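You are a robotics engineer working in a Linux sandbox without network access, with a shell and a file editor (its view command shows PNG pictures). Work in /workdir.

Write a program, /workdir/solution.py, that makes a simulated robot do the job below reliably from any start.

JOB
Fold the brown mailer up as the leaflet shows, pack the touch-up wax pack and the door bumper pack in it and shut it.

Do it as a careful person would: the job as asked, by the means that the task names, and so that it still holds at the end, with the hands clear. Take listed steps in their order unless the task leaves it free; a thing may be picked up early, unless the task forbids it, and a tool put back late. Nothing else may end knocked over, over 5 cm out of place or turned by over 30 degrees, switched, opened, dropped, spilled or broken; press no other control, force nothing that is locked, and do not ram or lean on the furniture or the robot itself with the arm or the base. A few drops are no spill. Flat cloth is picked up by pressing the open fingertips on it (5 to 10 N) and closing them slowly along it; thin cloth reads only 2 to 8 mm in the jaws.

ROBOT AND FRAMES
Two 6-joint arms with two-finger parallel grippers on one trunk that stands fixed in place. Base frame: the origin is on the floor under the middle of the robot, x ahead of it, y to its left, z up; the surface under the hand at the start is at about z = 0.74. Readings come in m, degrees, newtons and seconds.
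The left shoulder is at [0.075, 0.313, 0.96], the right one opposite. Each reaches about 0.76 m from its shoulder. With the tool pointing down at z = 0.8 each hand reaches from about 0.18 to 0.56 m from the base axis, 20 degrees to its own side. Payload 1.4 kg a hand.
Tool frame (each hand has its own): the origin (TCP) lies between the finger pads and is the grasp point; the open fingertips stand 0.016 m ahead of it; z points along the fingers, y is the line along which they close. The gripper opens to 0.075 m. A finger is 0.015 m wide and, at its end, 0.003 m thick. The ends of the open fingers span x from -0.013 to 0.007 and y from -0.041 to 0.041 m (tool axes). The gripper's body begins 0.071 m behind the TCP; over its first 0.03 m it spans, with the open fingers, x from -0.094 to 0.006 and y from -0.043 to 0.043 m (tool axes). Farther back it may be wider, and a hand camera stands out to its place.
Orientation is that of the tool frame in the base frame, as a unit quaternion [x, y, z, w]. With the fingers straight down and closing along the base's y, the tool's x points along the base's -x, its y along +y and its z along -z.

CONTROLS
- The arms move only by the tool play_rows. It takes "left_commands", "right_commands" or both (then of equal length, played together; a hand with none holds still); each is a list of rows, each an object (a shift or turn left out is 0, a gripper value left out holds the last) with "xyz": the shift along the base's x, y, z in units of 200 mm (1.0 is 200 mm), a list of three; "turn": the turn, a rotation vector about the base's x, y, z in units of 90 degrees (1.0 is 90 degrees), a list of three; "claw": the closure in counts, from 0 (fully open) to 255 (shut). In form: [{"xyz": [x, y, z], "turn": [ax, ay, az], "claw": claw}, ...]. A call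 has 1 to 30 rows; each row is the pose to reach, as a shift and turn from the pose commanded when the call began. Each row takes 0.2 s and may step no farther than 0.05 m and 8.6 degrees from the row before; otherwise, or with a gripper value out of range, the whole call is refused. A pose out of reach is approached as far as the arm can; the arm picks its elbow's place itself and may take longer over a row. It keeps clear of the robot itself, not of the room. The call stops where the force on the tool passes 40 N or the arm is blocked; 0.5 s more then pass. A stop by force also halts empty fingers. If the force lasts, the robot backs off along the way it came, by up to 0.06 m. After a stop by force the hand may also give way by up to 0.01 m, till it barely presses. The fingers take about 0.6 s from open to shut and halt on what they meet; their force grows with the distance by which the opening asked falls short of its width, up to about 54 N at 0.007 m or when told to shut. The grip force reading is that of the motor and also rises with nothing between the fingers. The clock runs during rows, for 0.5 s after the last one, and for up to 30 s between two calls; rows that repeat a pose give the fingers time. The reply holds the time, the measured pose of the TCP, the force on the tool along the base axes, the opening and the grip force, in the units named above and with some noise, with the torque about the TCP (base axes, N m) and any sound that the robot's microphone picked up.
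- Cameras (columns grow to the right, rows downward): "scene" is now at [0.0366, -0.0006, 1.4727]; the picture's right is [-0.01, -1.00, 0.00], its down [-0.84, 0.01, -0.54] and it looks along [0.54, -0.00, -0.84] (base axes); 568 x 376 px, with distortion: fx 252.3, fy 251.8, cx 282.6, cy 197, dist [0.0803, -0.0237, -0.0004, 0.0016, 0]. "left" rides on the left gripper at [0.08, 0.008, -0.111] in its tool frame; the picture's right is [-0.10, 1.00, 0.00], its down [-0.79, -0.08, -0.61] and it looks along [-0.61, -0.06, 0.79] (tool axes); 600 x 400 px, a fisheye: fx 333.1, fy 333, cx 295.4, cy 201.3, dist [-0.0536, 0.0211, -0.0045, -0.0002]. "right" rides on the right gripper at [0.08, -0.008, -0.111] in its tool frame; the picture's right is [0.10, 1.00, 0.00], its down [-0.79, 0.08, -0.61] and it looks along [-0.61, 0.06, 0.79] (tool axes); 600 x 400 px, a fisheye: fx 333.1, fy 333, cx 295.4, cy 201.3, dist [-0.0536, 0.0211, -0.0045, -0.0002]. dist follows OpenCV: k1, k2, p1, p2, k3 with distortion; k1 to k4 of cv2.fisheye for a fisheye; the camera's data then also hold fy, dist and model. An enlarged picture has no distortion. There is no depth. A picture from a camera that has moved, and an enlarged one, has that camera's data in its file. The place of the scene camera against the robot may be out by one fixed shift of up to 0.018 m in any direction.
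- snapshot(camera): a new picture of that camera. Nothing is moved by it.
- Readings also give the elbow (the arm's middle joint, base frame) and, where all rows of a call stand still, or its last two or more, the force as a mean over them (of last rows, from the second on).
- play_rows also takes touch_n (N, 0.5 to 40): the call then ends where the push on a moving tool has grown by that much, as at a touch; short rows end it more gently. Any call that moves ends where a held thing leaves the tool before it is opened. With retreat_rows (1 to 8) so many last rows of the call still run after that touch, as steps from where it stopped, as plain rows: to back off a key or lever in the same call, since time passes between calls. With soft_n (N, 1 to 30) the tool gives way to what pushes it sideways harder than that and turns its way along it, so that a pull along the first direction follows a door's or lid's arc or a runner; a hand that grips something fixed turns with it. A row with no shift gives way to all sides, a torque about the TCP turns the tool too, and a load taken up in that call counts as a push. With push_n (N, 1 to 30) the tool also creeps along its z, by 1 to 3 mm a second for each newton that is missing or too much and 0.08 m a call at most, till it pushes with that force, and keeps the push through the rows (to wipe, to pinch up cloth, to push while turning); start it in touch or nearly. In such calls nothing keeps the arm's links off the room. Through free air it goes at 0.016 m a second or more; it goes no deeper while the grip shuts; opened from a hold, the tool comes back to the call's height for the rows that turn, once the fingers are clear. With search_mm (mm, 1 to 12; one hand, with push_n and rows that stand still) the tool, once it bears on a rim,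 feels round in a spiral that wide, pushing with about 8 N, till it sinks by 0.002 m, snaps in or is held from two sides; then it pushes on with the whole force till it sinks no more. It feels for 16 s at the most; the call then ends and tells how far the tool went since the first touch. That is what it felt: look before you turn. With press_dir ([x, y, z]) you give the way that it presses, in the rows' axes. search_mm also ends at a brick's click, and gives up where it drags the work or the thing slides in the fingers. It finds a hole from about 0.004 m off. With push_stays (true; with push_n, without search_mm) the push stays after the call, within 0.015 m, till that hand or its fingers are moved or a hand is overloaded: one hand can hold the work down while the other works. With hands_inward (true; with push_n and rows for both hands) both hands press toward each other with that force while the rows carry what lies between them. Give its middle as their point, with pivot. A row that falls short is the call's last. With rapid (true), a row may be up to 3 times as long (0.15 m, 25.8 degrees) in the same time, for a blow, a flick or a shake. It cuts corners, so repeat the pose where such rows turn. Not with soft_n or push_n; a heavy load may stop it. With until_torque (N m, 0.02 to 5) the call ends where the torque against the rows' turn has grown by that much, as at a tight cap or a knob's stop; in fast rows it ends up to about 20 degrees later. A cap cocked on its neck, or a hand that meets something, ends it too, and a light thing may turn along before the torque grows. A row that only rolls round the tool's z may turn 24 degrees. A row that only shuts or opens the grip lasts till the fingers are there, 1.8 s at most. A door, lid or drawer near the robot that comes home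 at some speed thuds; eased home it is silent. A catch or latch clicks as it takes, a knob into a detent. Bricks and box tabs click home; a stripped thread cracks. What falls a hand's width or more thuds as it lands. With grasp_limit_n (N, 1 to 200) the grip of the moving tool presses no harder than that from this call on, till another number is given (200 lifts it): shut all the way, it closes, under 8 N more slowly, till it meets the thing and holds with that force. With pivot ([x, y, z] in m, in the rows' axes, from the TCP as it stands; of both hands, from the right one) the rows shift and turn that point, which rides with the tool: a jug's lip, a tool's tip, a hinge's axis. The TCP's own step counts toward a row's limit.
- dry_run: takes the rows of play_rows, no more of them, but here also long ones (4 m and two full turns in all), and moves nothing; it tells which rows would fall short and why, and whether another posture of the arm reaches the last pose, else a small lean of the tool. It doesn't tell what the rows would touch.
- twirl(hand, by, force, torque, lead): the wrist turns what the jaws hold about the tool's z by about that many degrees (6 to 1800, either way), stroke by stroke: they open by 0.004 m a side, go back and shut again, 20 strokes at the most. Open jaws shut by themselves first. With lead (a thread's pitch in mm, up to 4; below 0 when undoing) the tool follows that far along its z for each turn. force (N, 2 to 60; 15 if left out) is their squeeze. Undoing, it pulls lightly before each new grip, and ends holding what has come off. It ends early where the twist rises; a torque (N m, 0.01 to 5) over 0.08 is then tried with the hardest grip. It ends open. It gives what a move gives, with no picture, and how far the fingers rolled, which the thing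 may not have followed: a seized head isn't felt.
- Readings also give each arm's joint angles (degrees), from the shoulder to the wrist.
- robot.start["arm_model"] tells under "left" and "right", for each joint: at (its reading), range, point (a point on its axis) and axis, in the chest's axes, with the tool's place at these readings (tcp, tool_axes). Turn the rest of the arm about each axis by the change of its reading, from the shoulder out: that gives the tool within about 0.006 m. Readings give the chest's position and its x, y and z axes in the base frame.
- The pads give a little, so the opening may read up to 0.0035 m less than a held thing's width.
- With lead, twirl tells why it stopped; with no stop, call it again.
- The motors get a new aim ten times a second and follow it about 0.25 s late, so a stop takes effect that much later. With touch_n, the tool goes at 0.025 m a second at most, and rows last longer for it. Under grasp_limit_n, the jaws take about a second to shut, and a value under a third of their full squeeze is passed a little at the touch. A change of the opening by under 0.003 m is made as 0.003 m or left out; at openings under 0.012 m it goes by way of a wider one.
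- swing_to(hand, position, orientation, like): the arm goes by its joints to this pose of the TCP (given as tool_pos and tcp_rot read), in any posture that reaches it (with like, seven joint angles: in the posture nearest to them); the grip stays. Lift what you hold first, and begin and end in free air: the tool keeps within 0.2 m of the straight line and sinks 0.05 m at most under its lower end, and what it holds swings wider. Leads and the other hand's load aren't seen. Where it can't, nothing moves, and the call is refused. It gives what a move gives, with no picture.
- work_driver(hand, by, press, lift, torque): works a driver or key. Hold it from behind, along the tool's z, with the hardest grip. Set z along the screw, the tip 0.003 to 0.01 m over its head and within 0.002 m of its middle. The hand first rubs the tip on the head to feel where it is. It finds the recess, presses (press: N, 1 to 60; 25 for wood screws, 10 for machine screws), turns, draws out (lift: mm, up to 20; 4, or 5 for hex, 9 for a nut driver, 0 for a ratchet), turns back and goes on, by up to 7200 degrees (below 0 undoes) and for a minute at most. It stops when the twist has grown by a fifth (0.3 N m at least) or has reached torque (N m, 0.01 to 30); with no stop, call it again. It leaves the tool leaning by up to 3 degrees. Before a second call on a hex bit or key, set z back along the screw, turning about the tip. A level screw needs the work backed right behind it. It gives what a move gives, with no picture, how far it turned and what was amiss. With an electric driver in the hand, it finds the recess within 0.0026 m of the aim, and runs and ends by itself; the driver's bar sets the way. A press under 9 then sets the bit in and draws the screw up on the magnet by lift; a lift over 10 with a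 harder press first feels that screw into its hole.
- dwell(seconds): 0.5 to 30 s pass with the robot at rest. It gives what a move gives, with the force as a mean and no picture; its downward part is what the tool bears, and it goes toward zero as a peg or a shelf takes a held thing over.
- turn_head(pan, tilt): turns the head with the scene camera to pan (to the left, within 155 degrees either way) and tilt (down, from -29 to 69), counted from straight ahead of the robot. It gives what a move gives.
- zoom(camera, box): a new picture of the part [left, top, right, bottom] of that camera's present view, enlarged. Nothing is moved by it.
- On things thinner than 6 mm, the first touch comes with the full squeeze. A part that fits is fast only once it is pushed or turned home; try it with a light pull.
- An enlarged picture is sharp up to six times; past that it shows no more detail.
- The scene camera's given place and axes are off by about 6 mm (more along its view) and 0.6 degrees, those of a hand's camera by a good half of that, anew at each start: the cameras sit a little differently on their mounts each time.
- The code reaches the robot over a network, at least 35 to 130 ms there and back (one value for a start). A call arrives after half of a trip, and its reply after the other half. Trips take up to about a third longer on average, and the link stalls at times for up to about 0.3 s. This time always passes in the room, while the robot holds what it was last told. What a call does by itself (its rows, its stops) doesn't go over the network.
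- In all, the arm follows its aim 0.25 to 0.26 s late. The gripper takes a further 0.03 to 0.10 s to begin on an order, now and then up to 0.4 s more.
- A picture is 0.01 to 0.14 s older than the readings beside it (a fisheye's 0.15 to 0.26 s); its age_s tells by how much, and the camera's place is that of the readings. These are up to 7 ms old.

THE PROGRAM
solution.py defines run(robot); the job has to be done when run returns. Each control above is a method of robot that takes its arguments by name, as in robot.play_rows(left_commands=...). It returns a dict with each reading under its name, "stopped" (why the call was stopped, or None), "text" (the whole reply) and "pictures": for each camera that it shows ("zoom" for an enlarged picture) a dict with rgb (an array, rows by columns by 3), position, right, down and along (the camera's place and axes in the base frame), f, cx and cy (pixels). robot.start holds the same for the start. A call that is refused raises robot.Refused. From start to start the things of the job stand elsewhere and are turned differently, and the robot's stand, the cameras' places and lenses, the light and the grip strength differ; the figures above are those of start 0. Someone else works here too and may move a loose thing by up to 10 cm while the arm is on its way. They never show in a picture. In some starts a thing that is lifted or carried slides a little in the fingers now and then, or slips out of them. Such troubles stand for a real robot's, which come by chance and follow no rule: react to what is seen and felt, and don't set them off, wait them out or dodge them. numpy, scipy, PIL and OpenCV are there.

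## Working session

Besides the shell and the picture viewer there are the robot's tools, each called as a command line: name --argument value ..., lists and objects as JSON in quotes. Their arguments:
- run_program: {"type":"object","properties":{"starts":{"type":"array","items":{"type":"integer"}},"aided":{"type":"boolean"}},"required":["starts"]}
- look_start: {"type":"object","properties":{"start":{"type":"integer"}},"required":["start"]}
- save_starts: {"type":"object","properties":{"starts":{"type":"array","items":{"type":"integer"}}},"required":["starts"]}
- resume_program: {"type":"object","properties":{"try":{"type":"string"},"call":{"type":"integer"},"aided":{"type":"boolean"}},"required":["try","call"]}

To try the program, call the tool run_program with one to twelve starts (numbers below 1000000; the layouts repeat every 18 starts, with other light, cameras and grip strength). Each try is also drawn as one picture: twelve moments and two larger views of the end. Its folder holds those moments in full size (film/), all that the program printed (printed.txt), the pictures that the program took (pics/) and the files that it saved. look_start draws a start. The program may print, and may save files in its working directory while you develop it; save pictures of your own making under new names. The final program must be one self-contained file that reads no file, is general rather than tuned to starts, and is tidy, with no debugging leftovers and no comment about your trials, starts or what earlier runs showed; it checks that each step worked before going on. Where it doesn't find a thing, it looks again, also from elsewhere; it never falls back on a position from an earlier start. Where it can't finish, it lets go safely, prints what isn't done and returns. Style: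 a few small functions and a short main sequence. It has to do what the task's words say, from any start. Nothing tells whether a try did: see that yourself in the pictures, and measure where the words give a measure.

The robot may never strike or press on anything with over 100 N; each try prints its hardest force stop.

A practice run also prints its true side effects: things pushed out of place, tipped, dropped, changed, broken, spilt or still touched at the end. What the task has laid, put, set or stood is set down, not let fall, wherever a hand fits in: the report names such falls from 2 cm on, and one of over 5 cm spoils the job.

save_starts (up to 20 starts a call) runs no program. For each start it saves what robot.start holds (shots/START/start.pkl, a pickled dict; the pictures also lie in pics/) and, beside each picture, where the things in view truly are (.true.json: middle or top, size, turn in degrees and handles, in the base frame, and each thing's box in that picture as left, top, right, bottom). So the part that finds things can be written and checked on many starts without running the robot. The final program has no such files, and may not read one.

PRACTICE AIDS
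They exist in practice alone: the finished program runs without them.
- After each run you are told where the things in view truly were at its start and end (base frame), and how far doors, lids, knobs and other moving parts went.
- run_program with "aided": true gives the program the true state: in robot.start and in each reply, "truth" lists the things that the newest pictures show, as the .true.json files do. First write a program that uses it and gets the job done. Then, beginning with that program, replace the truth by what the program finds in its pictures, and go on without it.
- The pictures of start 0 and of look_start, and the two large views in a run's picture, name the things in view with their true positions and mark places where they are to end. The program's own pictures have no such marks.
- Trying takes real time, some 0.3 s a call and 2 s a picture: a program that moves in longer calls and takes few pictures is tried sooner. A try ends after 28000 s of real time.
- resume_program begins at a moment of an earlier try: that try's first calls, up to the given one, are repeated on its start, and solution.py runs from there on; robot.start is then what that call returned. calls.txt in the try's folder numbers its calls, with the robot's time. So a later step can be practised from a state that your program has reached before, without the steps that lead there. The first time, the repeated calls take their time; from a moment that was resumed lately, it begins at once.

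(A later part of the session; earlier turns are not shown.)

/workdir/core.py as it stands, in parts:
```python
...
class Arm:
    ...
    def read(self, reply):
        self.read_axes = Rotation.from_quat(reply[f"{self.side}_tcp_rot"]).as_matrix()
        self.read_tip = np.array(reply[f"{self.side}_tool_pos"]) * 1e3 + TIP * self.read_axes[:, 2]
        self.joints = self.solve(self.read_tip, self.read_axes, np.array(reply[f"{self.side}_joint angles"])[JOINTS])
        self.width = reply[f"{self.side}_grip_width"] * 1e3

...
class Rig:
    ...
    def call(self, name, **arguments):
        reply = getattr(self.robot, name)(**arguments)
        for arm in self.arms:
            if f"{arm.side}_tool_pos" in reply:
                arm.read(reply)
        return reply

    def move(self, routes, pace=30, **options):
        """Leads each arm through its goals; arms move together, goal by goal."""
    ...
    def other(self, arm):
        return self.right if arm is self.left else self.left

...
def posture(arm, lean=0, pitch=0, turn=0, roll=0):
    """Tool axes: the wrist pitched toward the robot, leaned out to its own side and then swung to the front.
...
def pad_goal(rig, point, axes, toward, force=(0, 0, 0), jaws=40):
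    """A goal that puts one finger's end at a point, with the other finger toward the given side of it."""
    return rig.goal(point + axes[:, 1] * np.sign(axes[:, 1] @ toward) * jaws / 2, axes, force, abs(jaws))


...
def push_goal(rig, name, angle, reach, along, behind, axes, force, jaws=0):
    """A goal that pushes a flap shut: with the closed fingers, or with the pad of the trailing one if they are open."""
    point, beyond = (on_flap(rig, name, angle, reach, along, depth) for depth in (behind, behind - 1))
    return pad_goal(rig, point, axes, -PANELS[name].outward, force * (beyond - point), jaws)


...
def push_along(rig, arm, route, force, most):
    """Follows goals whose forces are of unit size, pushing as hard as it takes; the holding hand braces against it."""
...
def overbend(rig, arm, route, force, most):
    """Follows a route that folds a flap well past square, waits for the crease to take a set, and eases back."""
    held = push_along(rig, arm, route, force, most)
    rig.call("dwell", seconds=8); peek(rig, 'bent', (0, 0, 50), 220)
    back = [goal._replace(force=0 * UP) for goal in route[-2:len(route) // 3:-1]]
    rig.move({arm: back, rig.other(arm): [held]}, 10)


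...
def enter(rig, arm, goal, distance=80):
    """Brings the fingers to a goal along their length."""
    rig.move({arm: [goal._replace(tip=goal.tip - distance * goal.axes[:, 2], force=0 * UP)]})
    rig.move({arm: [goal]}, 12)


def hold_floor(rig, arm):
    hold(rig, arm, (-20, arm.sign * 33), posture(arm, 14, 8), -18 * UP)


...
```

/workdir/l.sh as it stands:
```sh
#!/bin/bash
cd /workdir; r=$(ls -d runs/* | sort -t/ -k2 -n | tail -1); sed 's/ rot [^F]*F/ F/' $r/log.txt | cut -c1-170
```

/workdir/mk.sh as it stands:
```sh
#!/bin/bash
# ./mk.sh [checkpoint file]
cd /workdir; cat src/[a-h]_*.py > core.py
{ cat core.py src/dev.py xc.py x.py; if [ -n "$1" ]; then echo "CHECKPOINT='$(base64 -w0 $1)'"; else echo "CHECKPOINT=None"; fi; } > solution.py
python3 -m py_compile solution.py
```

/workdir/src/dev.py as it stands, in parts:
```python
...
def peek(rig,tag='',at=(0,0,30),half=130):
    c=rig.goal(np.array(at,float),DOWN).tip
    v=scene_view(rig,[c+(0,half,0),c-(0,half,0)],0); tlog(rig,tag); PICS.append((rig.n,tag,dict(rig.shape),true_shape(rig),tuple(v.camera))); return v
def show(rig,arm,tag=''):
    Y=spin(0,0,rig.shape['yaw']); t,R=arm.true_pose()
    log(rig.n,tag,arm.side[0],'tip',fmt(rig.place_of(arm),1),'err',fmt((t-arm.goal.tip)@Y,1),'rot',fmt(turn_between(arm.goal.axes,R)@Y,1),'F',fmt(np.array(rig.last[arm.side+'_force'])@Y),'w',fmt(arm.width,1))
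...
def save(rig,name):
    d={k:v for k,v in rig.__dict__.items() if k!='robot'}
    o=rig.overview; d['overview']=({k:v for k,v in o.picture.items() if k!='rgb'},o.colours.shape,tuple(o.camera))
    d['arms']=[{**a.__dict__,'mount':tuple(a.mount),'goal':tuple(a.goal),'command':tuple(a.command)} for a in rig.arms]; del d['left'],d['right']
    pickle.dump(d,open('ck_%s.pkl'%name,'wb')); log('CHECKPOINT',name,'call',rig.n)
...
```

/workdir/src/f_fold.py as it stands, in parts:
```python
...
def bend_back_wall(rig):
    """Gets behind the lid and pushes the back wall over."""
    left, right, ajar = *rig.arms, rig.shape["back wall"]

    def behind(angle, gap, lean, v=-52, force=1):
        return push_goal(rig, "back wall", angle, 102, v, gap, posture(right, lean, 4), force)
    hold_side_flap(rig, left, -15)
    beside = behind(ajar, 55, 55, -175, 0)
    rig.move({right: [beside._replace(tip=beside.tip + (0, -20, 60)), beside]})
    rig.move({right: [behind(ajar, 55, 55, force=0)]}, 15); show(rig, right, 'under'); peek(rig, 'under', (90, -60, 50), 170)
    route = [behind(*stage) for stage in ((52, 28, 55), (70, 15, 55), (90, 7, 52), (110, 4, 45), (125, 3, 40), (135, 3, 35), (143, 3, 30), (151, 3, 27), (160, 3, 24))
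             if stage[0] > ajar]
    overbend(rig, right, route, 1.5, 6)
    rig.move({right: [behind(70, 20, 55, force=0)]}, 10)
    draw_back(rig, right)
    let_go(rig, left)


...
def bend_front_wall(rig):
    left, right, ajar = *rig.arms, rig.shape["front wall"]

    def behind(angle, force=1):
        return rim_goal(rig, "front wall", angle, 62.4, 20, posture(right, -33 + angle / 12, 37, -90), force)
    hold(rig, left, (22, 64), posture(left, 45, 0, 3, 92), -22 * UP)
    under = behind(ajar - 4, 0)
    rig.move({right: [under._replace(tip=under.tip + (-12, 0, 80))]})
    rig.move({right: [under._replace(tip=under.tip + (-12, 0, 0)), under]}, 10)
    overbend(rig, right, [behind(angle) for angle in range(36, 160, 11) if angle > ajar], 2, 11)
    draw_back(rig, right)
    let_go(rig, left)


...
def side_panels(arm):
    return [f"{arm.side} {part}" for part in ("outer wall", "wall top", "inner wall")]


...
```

```bash
cd /workdir
python3 - <<'E'
s=open('src/f_fold.py').read()
s=s.replace("(135, 3, 35), (143, 3, 30), (151, 3, 27), (160, 3, 24))","(135, 3, 35), (144, 3, 30))").replace("overbend(rig, right, route, 1.5, 6)","overbend(rig, right, route, 1, 3)")
s=s.replace("range(36, 160, 11) if angle > ajar], 2, 11)","range(35, 146, 11) if angle > ajar], 2, 8)")
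open('src/f_fold.py','w').write(s)
E
cat > x.py <<'E'
def experiment(rig):
    rig.shape['back wall']=73; arm=rig.right
    outer, top, inner = side_panels(arm)
    raised, curled = rig.shape[outer], rig.shape.get(top, 0) + rig.shape.get(inner, 0)
    def behind(raised, curled, lean, jaws=60, gap=3.5, force=1,r=41):
        rig.shape.update({outer: raised, top: curled / 2})
        return push_goal(rig, inner, curled / 2, r, -10, gap, posture(arm, lean, 15), force, -jaws)
    hold_floor(rig, rig.other(arm))
    enter(rig, arm, behind(raised, curled, 35, gap=18, force=0,r=20), 60)
    stages = (55, 20, 35), (70, 30, 32), (82, 42, 29), (90, 60, 26), (91, 80, 23)
    held = push_along(rig, arm, [behind(*stage,r=r) for stage,r in zip(stages,(20,18,16,14,12)) if stage[0] > raised], 1.5, 9); peek(rig, 'level', (0, arm.sign * 40, 60), 130)
    save(rig,'level')
    ax=posture(arm,15,10); out=np.array([0,-1.,0])
    def at(v,f,fv=0,fu=0): return pad_goal(rig,np.array([-6,v,66.]),ax,out,np.array([fu,fv,-f]),60)
    def st(tag,*g,pace=8): rig.move({arm:list(g)},pace); show(rig,arm,tag); peek(rig,'',(0,-40,60),130)
    st('10',at(-80,10)); st('22',at(-80,22)); rig.call('dwell',seconds=10); peek(rig,'dwell',(0,-40,60),130)
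    st('wig v',*[at(-80,22,s*5) for s in (1,-1)*4],pace=10)
    st('wig v',*[at(-80,22,s*8) for s in (1,-1)*4],pace=10)
    st('wig u',*[at(-80,22,0,s*5) for s in (1,-1)*4],pace=10)
    st('pump',*[at(-80,f) for f in (8,26)*4],pace=20)
E
./mk.sh runs/048_start11/ck_rside.pkl
```

```text
(no output)
```

resume_program --try "048_start11" --call 286 --aided true

```text
start 11: the program ran to its end; ended at 596 s after 25 calls; force stops 0; side effects: care box is still touched; care box right roll is still touched; picture: runs/050_start11/film.png
truly, at the start (base frame, m): brown mailer middle [0.404, -0.057, 0.741], turned -54.0 degrees; touch-up wax pack middle [0.473, 0.249, 0.749], turned 162.0 degrees; brown mailer inside top [0.407, -0.055, 0.743], turned -54.0 degrees; door bumper pack middle [0.513, -0.408, 0.749], turned 157.0 degrees; black bar pull middle [0.531, 0.65, 0.825], turned -95.0 degrees; cabinet hinge carton middle [0.37, 0.73, 0.832], turned 180.0 degrees; brown mailer right front ear middle [0.402, -0.201, 0.741], turned to -0.0 degrees (shut 90.0, open 0.0); brown mailer left lid wing middle [0.482, 0.131, 0.741], turned to 0.0 degrees (shut 90.0, open 0.0); brown mailer left inner wall middle [0.289, 0.099, 0.741], turned to 0.0 degrees (shut 90.0, open 0.0)
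truly, at the end (base frame, m): brown mailer middle [0.426, 0.015, 0.741], turned -86.0 degrees; touch-up wax pack middle [0.48, 0.259, 0.749], turned 156.0 degrees; brown mailer inside top [0.43, 0.015, 0.743], turned -86.0 degrees; door bumper pack middle [0.513, -0.408, 0.749], turned 157.0 degrees; brown mailer front wall middle [0.358, 0.011, 0.77], turned to 67.1 degrees (shut 90.0, open 0.0); brown mailer left front ear middle [0.375, 0.107, 0.779], turned to 77.6 degrees (shut 90.0, open 0.0); brown mailer right front ear middle [0.387, -0.078, 0.779], turned to 90.2 degrees (shut 90.0, open 0.0); brown mailer right outer wall middle [0.432, -0.082, 0.773], turned to 83.6 degrees (shut 90.0, open 0.0); brown mailer left outer wall middle [0.419, 0.14, 0.742], turned to 0.0 degrees (shut 90.0, open 0.0); brown mailer left back ear middle [0.471, 0.111, 0.78], turned to 83.5 degrees (shut 90.0, open 0.0); brown mailer right wall top middle [0.432, -0.085, 0.808], turned to 6.0 degrees (shut 90.0, open 0.0); brown mailer back wall middle [0.499, 0.019, 0.769], turned to 59.5 degrees (shut 90.0, open 0.0); brown mailer right inner wall middle [0.432, -0.083, 0.842], turned to 4.2 degrees (shut 90.0, open 0.0); brown mailer left wall top middle [0.416, 0.174, 0.742], turned to 0.3 degrees (shut 90.0, open 0.0); brown mailer right back ear middle [0.482, -0.074, 0.78], turned to 85.9 degrees (shut 90.0, open 0.0); brown mailer left inner wall middle [0.414, 0.209, 0.742], turned to 0.0 degrees (shut 90.0, open 0.0)
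truly, parts that move: brown mailer right front ear turns from 90 (shut) to 0 (open) degrees: -0 at the start, -0 to 121.5 on the way, 90.2 at the end; brown mailer left lid wing turns from 90 (shut) to 0 (open) degrees: 0 at the start, 0 to 0.5 on the way, 0.5 at the end; brown mailer left inner wall turns from 90 (shut) to 0 (open) degrees: 0 at the start, 0 to 0 on the way, 0 at the end; brown mailer right inner wall turns from 90 (shut) to 0 (open) degrees: 0.1 at the start, 0.1 to 15.7 on the way, 4.2 at the end; brown mailer left wall top turns from 90 (shut) to 0 (open) degrees: 0.3 at the start, 0.3 to 0.3 on the way, 0.3 at the end; brown mailer right wall top turns from 90 (shut) to 0 (open) degrees: 0.3 at the start, 0.3 to 17 on the way, 6 at the end; brown mailer left front ear turns from 90 (shut) to 0 (open) degrees: 89.3 at the start, 77.6 to 89.3 on the way, 77.6 at the end; brown mailer left outer wall turns from 90 (shut) to 0 (open) degrees: 0 at the start, 0 to 0 on the way, 0 at the end
```

```bash
cd /workdir; ./l.sh; python3 tools.py last 4 340 '1:'
```

```text
291 f1.0 r tip -13.6 -161.1 59.8 err -3.6 4.3 -0.7 F -1 -2 -4 w 60.4
292 f1.1 r tip -12.1 -140.5 67.9 err -2.1 0.7 -2.1 F -0 -2 -4 w 60.4
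293 f1.4 r tip -11.9 -121.4 69.1 err -1.9 -0.7 -2.1 F 0 -1 -2 w 60.4
294 f2.4 r tip -11.5 -113.1 65.7 err -1.5 -6.7 -1.7 F 2 -5 3 w 60.2
295 f2.5 r tip -11.4 -115.2 60.1 err -1.4 -11.3 -3.2 F -6 -6 3 w 60.2
296 level TRUE 426 15 4  F=76 B=73 lfe=78 rfe=117 lbe=84 rbe=109 ro=96 rt=9 ri=4 rw=32
CHECKPOINT level call 296
297 10 r tip -11.1 -116.4 60.1 err -5.1 -7.4 1.9 F -3 -5 11 w 60.4
298  TRUE 426 15 4  F=74 B=71 lfe=78 rfe=119 lbe=84 rbe=111 ro=97 rt=9 ri=4 rw=32
299 22 r tip -13.6 -116.0 57.1 err -7.6 -7.0 -1.2 F -1 -2 22 w 61.0
300  TRUE 426 15 4  F=73 B=70 lfe=78 rfe=121 lbe=84 rbe=113 ro=98 rt=9 ri=4 rw=32
302 dwell TRUE 426 15 4  F=66 B=62 lfe=78 rfe=122 lbe=84 rbe=115 ro=101 rt=8 ri=4 rw=32
303 wig v r tip -67.8 -164.5 2.9 err -61.8 -55.5 -55.3 F -2 -0 2 w 60.4
304  TRUE 426 15 4  F=67 B=59 lfe=78 rfe=91 lbe=84 rbe=86 ro=75 rt=6 ri=5
306 wig v r tip -77.5 -186.1 3.8 err -71.5 -77.1 -54.5 F 3 2 1 w 60.6
307  TRUE 426 15 4  F=67 B=59 lfe=78 rfe=90 lbe=84 rbe=86 ro=67 rt=6 ri=4
308 wig u r tip -103.9 -157.1 8.0 err -97.9 -48.1 -50.2 F -3 -1 2 w 60.4
309  TRUE 426 15 4  F=67 B=59 lfe=78 rfe=90 lbe=84 rbe=86 ro=80 rt=6 ri=4
310 pump r tip -71.1 -155.6 3.0 err -65.1 -46.6 -55.2 F 3 1 5 w 60.2
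311  TRUE 426 15 4  F=67 B=60 lfe=78 rfe=90 lbe=84 rbe=86 ro=84 rt=6 ri=4
runs/050_start11 8
```

```bash
cd /workdir; ls
```

```text
__pycache__
chk.py
core.py
d1.py
d2.py
d3.py
d4.py
e.py
fake.py
fitj.py
l.sh
lib.py
log.txt
mk.sh
old
pics
runs
shots
solution.py
src
start0
t1.py
t10.py
t2.py
t3.py
t4.py
t5.py
t6.py
t7.py
t8.py
t9.py
tmp
tools.py
vis.py
x.py
xc.py
```

```bash
cd /workdir; cat src/a_model.py src/c_arm.py
```

```text
"""Folds a flat mailer into a box, packs it and shuts it.

Lengths are in mm, angles in degrees and forces in N. The mailer's own frame has its origin on the table under
the middle of the box floor, u toward the lid, v to the left and h upward.
"""
from collections import namedtuple

import cv2
import numpy as np
from scipy.ndimage import gaussian_filter1d
from scipy.spatial.transform import Rotation

TABLE = 740.0
CARD = 2.8
SIDES = {"left": 1, "right": -1}
UP = np.array([0, 0, 1.0])


class Trouble(Exception):
    """A step could not be done."""


def unit(vectors):
    vectors = np.asarray(vectors, float)
    return vectors / (np.linalg.norm(vectors, axis=-1, keepdims=True) + 1e-12)


def spin(*vector):
    """The rotation matrix of a rotation vector."""
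    return cv2.Rodrigues(np.radians(np.array(vector, float)))[0]


def turn_between(before, after):
    return Rotation.from_matrix(after @ before.T).as_rotvec(degrees=True)


def sin(angle):
    return np.sin(np.radians(angle))


def cos(angle):
    return np.cos(np.radians(angle))


# ---------------------------------------------------------------- the mailer's shape

Panel = namedtuple("Panel", "parent hinge outward outline")
Marks = namedtuple("Marks", "points halves normals kinds")
EDGE, CREASE, SLOT, HIDDEN = range(4)


def blank_panels():
    """The panels of the flat blank, each creased onto its parent."""
    def strip(near, far, half):
        return [(near, -half), (far, -half), (far, half), (near, half)]

    def panel(parent, hinge, outward, outline):
        return Panel(parent, np.array([*hinge, 0.0]), np.array([*outward, 0.0]), np.array(outline, float))

    tuck = [(228.6, 77.3), (263.2, 77.3), (274.2, 74.4), (282.3, 66.3), (285.2, 55.3)]
    ear = np.array([(59.7, 90.2), (59.7, 138.3), (63.7, 142.3), (101.3, 142.3), (115.8, 117.8), (117.3, 90.2)])
    wing = [(122, 82.3), (123.3, 90.8), (129, 102.6), (144.9, 119.5), (167.5, 135.7), (203.5, 135.7), (222, 82.3)]
    panels = {
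        "floor": panel(None, (0, 0), (1, 0), strip(-56.6, 56.6, 93.2)),
        "front wall": panel("floor", (-56.6, 0), (-1, 0), strip(-119, -56.6, 90.2)),
        "back wall": panel("floor", (56.6, 0), (1, 0), strip(56.6, 119.3, 90.2)),
        "lid": panel("back wall", (119.3, 0), (1, 0), strip(119.3, 228.6, 82.3)),
        "tuck flap": panel("lid", (228.6, 0), (1, 0), tuck + [(u, -v) for u, v in tuck[::-1]]),
    }
    for side, sign in SIDES.items():
        for name, parent, outline in (
                ("front ear", "front wall", ear * (-1, 1)),
                ("back ear", "back wall", ear),
                ("lid wing", "lid", wing),
                ("outer wall", "floor", [(-57.8, 93.2), (-57.8, 156.4), (57.8, 156.4), (57.8, 93.2)]),
                ("wall top", f"{side} outer wall", [(-53.8, 156.4), (-53.5, 163.2), (53.5, 163.2), (53.8, 156.4)]),
                ("inner wall", f"{side} wall top", [(-53.5, 163.2), (-50.8, 223.8), (50.8, 223.8), (53.5, 163.2)])):
            outline = np.array(outline) * (1, sign)
            panels[f"{side} {name}"] = panel(parent, (0, outline[0, 1]), (0, sign), outline)
    return panels


PANELS = blank_panels()


def crease_at(name, point):
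    """The panel whose crease runs through this point of a panel's outline, if any."""
    for other, (parent, hinge, outward, outline) in PANELS.items():
        if parent and name in (other, parent) and abs((point - hinge[:2]) @ outward[:2]) < 0.1:
            ends = outline[abs((outline - hinge[:2]) @ outward[:2]) < 0.1] @ outward[[1, 0]]
            if ends.min() <= point @ outward[[1, 0]] <= ends.max():
                return other
    return None


def blank_marks():
    """Short straight pieces of the cut edges, creases and slots, and the panel that each lies on."""
    lines = [("floor", np.array((18, 86.7)) * (u, v), np.array((41, 86.7)) * (u, v), SLOT)
             for u in (1, -1) for v in (1, -1)]
    for name, panel in PANELS.items():
        lines += [(name, a, b, EDGE) for a, b in zip(panel.outline, np.roll(panel.outline, -1, 0))]
    rows = []
    for name, a, b, kind in lines:
        length = np.linalg.norm(b - a)
        count = int(np.ceil(length / 20))
        normal = unit(b - a)[::-1] * (1, -1)
        normal *= np.sign(normal @ (a - PANELS[name].outline.mean(0)))
        for point in a + np.outer(np.arange(count) + 0.5, b - a) / count:
            crease = crease_at(name, point)
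            tab = abs(point[1]) > 223 and 12 < abs(point[0]) < 38
            notch = point[0] < -118 and abs(point[1]) < 14
            if crease in (None, name) and not tab and not notch and length > 4:
                rows.append((name, [*point, 0], [*(b - a) / count / 2, 0], [*normal, 0], CREASE if crease else kind))
    owners, *columns = map(np.array, zip(*rows))
    return owners, Marks(*columns)


OWNERS, MARKS = blank_marks()


def panel_frames(shape):
    """Axes and origin of each panel for a shape: the mailer's x, y and yaw and the angles of its creases."""
    frames = {"floor": (spin(0, 0, shape["yaw"]), np.array([shape["x"], shape["y"], TABLE + CARD / 2]))}
    for name, (parent, hinge, outward, _) in PANELS.items():
        if parent:
            axes, origin = frames[parent]
            folded = axes @ spin(*np.array([outward[1], -outward[0], 0]) * shape.get(name, 0))
            frames[name] = folded, origin + (axes - folded) @ hinge
    return frames


def hidden_points(frames, points, eye):
    """Which of the points lie behind a panel, seen from the eye."""
    hidden = np.zeros(len(points), bool)
    for name, (axes, origin) in frames.items():
        local, seer, corners = (points - origin) @ axes, (eye - origin) @ axes, PANELS[name].outline
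        crossing = local + (seer - local) * local[:, 2:] / (local[:, 2:] - seer[2])
        sides, rays = np.roll(corners, -1, 0) - corners, crossing[:, None, :2] - corners
        turns = sides[:, 0] * rays[..., 1] - sides[:, 1] * rays[..., 0]
        hidden |= (local[:, 2] * np.sign(seer[2]) < -CARD) & ((turns > 0).all(1) | (turns < 0).all(1))
    return hidden


def placed_marks(shape, eye):
    """The marks in the base frame, on the face of the card that is turned to the eye."""
    frames = panel_frames(shape)
    axes, origins = map(np.array, zip(*(frames[name] for name in OWNERS)))
    points, halves, normals = (np.einsum("nij,nj->ni", axes, column) for column in MARKS[:3])
    facing = np.sign(((eye - origins - points) * axes[:, :, 2]).sum(1))
    points = points + origins + axes[:, :, 2] * facing[:, None] * CARD / 2
    folded = np.array([shape.get(name, 0) > 25 for name in OWNERS]) & (MARKS.kinds == CREASE)
    kinds = np.where(folded | hidden_points(frames, points, eye), HIDDEN, MARKS.kinds)
    return Marks(points, halves, normals, kinds)


# ---------------------------------------------------------------- arms

Goal = namedtuple("Goal", "tip axes force jaws", defaults=(np.zeros(3), None))
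JOINTS = [0, 1, 3, 4, 5, 6]
TIP = 16.0
OPEN = 75.0
DOWN = spin(0, 180, 0)
STIFFNESS = np.radians([80, 80, 80, 10, 10, 10])
FRICTION = np.array([0.27, 0.65, 0.53, 0.42, 0.42, 0.38])
FLEX = np.array([0.12, 0.12, 0.15, 0.3, 0.5, 0.5])


class Arm:
    """An arm's joints: what they read, how far that is off, and what to command so that the fingertips arrive."""

    def __init__(self, side, start):
        model, chest = start["arm_model"][side], np.array(start["chest axes"]).T
        self.side, self.sign = side, SIDES[side]
        self.home, self.limits = np.array(model["at"])[JOINTS], np.array(model["range"])[JOINTS]
        self.pivots = (np.array(model["point"])[JOINTS] @ chest.T + start["chest position"]) * 1e3
        self.shafts = unit(np.array(model["axis"])[JOINTS] @ chest.T)
        self.axes = Rotation.from_matrix(chest @ np.array(model["tool_axes"]).T).as_matrix()
        self.tip = (chest @ model["tcp"] + start["chest position"]) * 1e3 + TIP * self.axes[:, 2]
        self.offsets, self.friction, self.joints = np.zeros(6), FRICTION, self.home
        self.read(start)
        self.restart()

    def read(self, reply):
        self.read_axes = Rotation.from_quat(reply[f"{self.side}_tcp_rot"]).as_matrix()
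        self.read_tip = np.array(reply[f"{self.side}_tool_pos"]) * 1e3 + TIP * self.read_axes[:, 2]
        self.joints = self.solve(self.read_tip, self.read_axes, np.array(reply[f"{self.side}_joint angles"])[JOINTS])
        self.width = reply[f"{self.side}_grip_width"] * 1e3

    def restart(self):
        """Takes the place where the arm stands as the one that it was sent to."""
        self.command, self.aim, self.drift = Goal(self.read_tip, self.read_axes), self.joints, np.zeros(6)
        self.goal = Goal(*self.true_pose())

    def chain(self, joints):
        """Fingertip, tool axes, and each joint's pivot and shaft."""
        turn, shift, pivots, shafts = np.eye(3), np.zeros(3), [], []
        for pivot, shaft, angle in zip(self.pivots, self.shafts, joints - self.home):
            pivots.append(turn @ pivot + shift)
            shafts.append(turn @ shaft)
            turn = turn @ spin(*shaft * angle)
            shift = pivots[-1] - turn @ pivot
        return turn @ self.tip + shift, turn @ self.axes, np.array(pivots), np.array(shafts)

    def solve(self, tip, axes, joints):
        for _ in range(60):
            at, turned, pivots, shafts = self.chain(joints)
            miss = np.r_[tip - at, 4 * turn_between(turned, axes)]
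            if np.linalg.norm(miss) < 0.02:
                break
            slopes = np.vstack([np.radians(np.cross(shafts, at - pivots)).T, 4 * shafts.T])
            step = np.linalg.solve(slopes.T @ slopes + 0.01 * np.eye(6), slopes.T @ miss)
            joints = joints + step * min(1, 15 / abs(step).max())
            joints[2] = max(joints[2], 28)
        return joints

    def torques(self, joints, force):
        """The joint torques (N m) that carry the arm's weight, and those that push the fingertip with a force."""
        tip, axes, pivots, shafts = self.chain(joints)
        centres = [pivots[0], *(pivots[1:4] + pivots[2:5]) / 2, pivots[5], tip + axes @ (-30, 0, -116)]
        weights = np.array([0, 9.8, 9.8, 3.9, 3.9, 7.8])
        moments = [weights[k:] @ (centres[k:] - pivots[k]) for k in range(6)]
        return ((shafts * np.cross(moments, (0, 0, 1))).sum(1) / 1e3,
                (shafts * np.cross(tip - pivots, force)).sum(1) / 1e3)

    def bend(self, joints):
        """By how much the true joint angles exceed those that are read."""
        return self.offsets - FLEX * self.torques(joints, np.zeros(3))[0]

    def true_pose(self, joints=None):
        joints = self.joints if joints is None else joints
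        return self.chain(joints + self.bend(joints))[:2]

    def lead(self, goal):
        """The pose to command for a goal: ahead of it by the joints' friction and by the give under the force."""
        bend = self.bend(self.aim)
        aim = self.solve(goal.tip, goal.axes, self.aim + bend) - bend
        self.drift = np.clip(self.drift + (aim - self.aim) / 0.1, -1, 1)
        self.aim, self.goal = aim, goal
        ahead = aim + self.drift * self.friction + self.torques(aim, goal.force)[1] / STIFFNESS
        return Goal(*self.chain(ahead)[:2], jaws=goal.jaws)

    def rows(self, commands):
        """The rows of one call that leads through the commanded poses."""
        (tip, axes, *_), self.command = self.command, commands[-1]
        rows = []
        for command in commands:
            shift = command.tip - tip - TIP * (command.axes - axes)[:, 2]
            rows.append({"xyz": (shift / 200).tolist(), "turn": (turn_between(axes, command.axes) / 90).tolist()})
            if command.jaws is not None:
                rows[-1]["claw"] = int(round(255 * (1 - command.jaws / OPEN)))
        return rows


def between(start, end, count):
    """Evenly spaced goals after start, up to end."""
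    turn = turn_between(start.axes, end.axes)
    opening = end.jaws if start.jaws is None else start.jaws
    return [Goal(start.tip + part * (end.tip - start.tip), spin(*part * turn) @ start.axes,
                 start.force + part * (end.force - start.force),
                 None if end.jaws is None else opening + part * (end.jaws - opening))
            for part in np.arange(1, count + 1) / count]


def in_step(routes, pace, swing):
    """Goals along the arms' routes, as many for each, at most pace (mm) and swing (degrees) apart."""
    def rows_needed(start, end):
        way = np.linalg.norm(end.tip - start.tip) + 2 * np.linalg.norm(end.force - start.force)
        return int(np.ceil(max(1, way / pace, np.linalg.norm(turn_between(start.axes, end.axes)) / swing)))
    paths = {arm: [] for arm in routes}
    for leg in range(1, max(map(len, routes.values()))):
        ends = {arm: (route[min(leg, len(route)) - 1], route[min(leg, len(route) - 1)]) for arm, route in routes.items()}
        count = max(rows_needed(*pair) for pair in ends.values())
        for arm, pair in ends.items():
            paths[arm] += between(*pair, count)
    return paths


class Rig:
    """The robot, its two arms and what is known of the mailer."""

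    def __init__(self, robot):
        self.robot = robot
        self.arms = self.left, self.right = Arm("left", robot.start), Arm("right", robot.start)
        self.shape = {}

    def call(self, name, **arguments):
        reply = getattr(self.robot, name)(**arguments)
        for arm in self.arms:
            if f"{arm.side}_tool_pos" in reply:
                arm.read(reply)
        return reply

    def move(self, routes, pace=30, **options):
        """Leads each arm through its goals; arms move together, goal by goal."""
        paths = in_step({arm: [arm.goal, *route] for arm, route in routes.items()}, pace, min(5.5, pace / 2))
        paths = in_step({arm: [arm.command, *map(arm.lead, path)] for arm, path in paths.items()}, 45, 8)
        for first in range(0, max(map(len, paths.values())), 30):
            rows = {f"{arm.side}_commands": arm.rows(path[first:first + 30]) for arm, path in paths.items()}
            reply = self.call("play_rows", **rows, **options)
            if reply["stopped"] or "out of reach" in reply["text"]:
                for arm in routes:
                    arm.restart()
                raise Trouble(f"a move was cut short ({reply['stopped'] or 'out of reach'})")
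        return reply

    def goal(self, tip, axes, force=(0, 0, 0), jaws=0):
        """A goal given in the mailer's frame."""
        yaw = spin(0, 0, self.shape["yaw"])
        return Goal(yaw @ tip + (self.shape["x"], self.shape["y"], TABLE), yaw @ axes, yaw @ force, jaws)

    def other(self, arm):
        return self.right if arm is self.left else self.left

    def place_of(self, arm):
        """Where an arm's fingertips are in the mailer's frame."""
        tip = arm.true_pose()[0]
        return (tip - (self.shape["x"], self.shape["y"], TABLE)) @ spin(0, 0, self.shape["yaw"])


def posture(arm, lean=0, pitch=0, turn=0, roll=0):
    """Tool axes: the wrist pitched toward the robot, leaned out to its own side and then swung to the front.

    The gripper's bulky side faces away from the robot; a roll of 90 turns it toward the other arm.
    """
    return (spin(0, 0, arm.sign * turn) @ spin(-arm.sign * lean, 0, 0) @ spin(0, -pitch, 0) @ DOWN
            @ spin(0, 0, arm.sign * roll))
```

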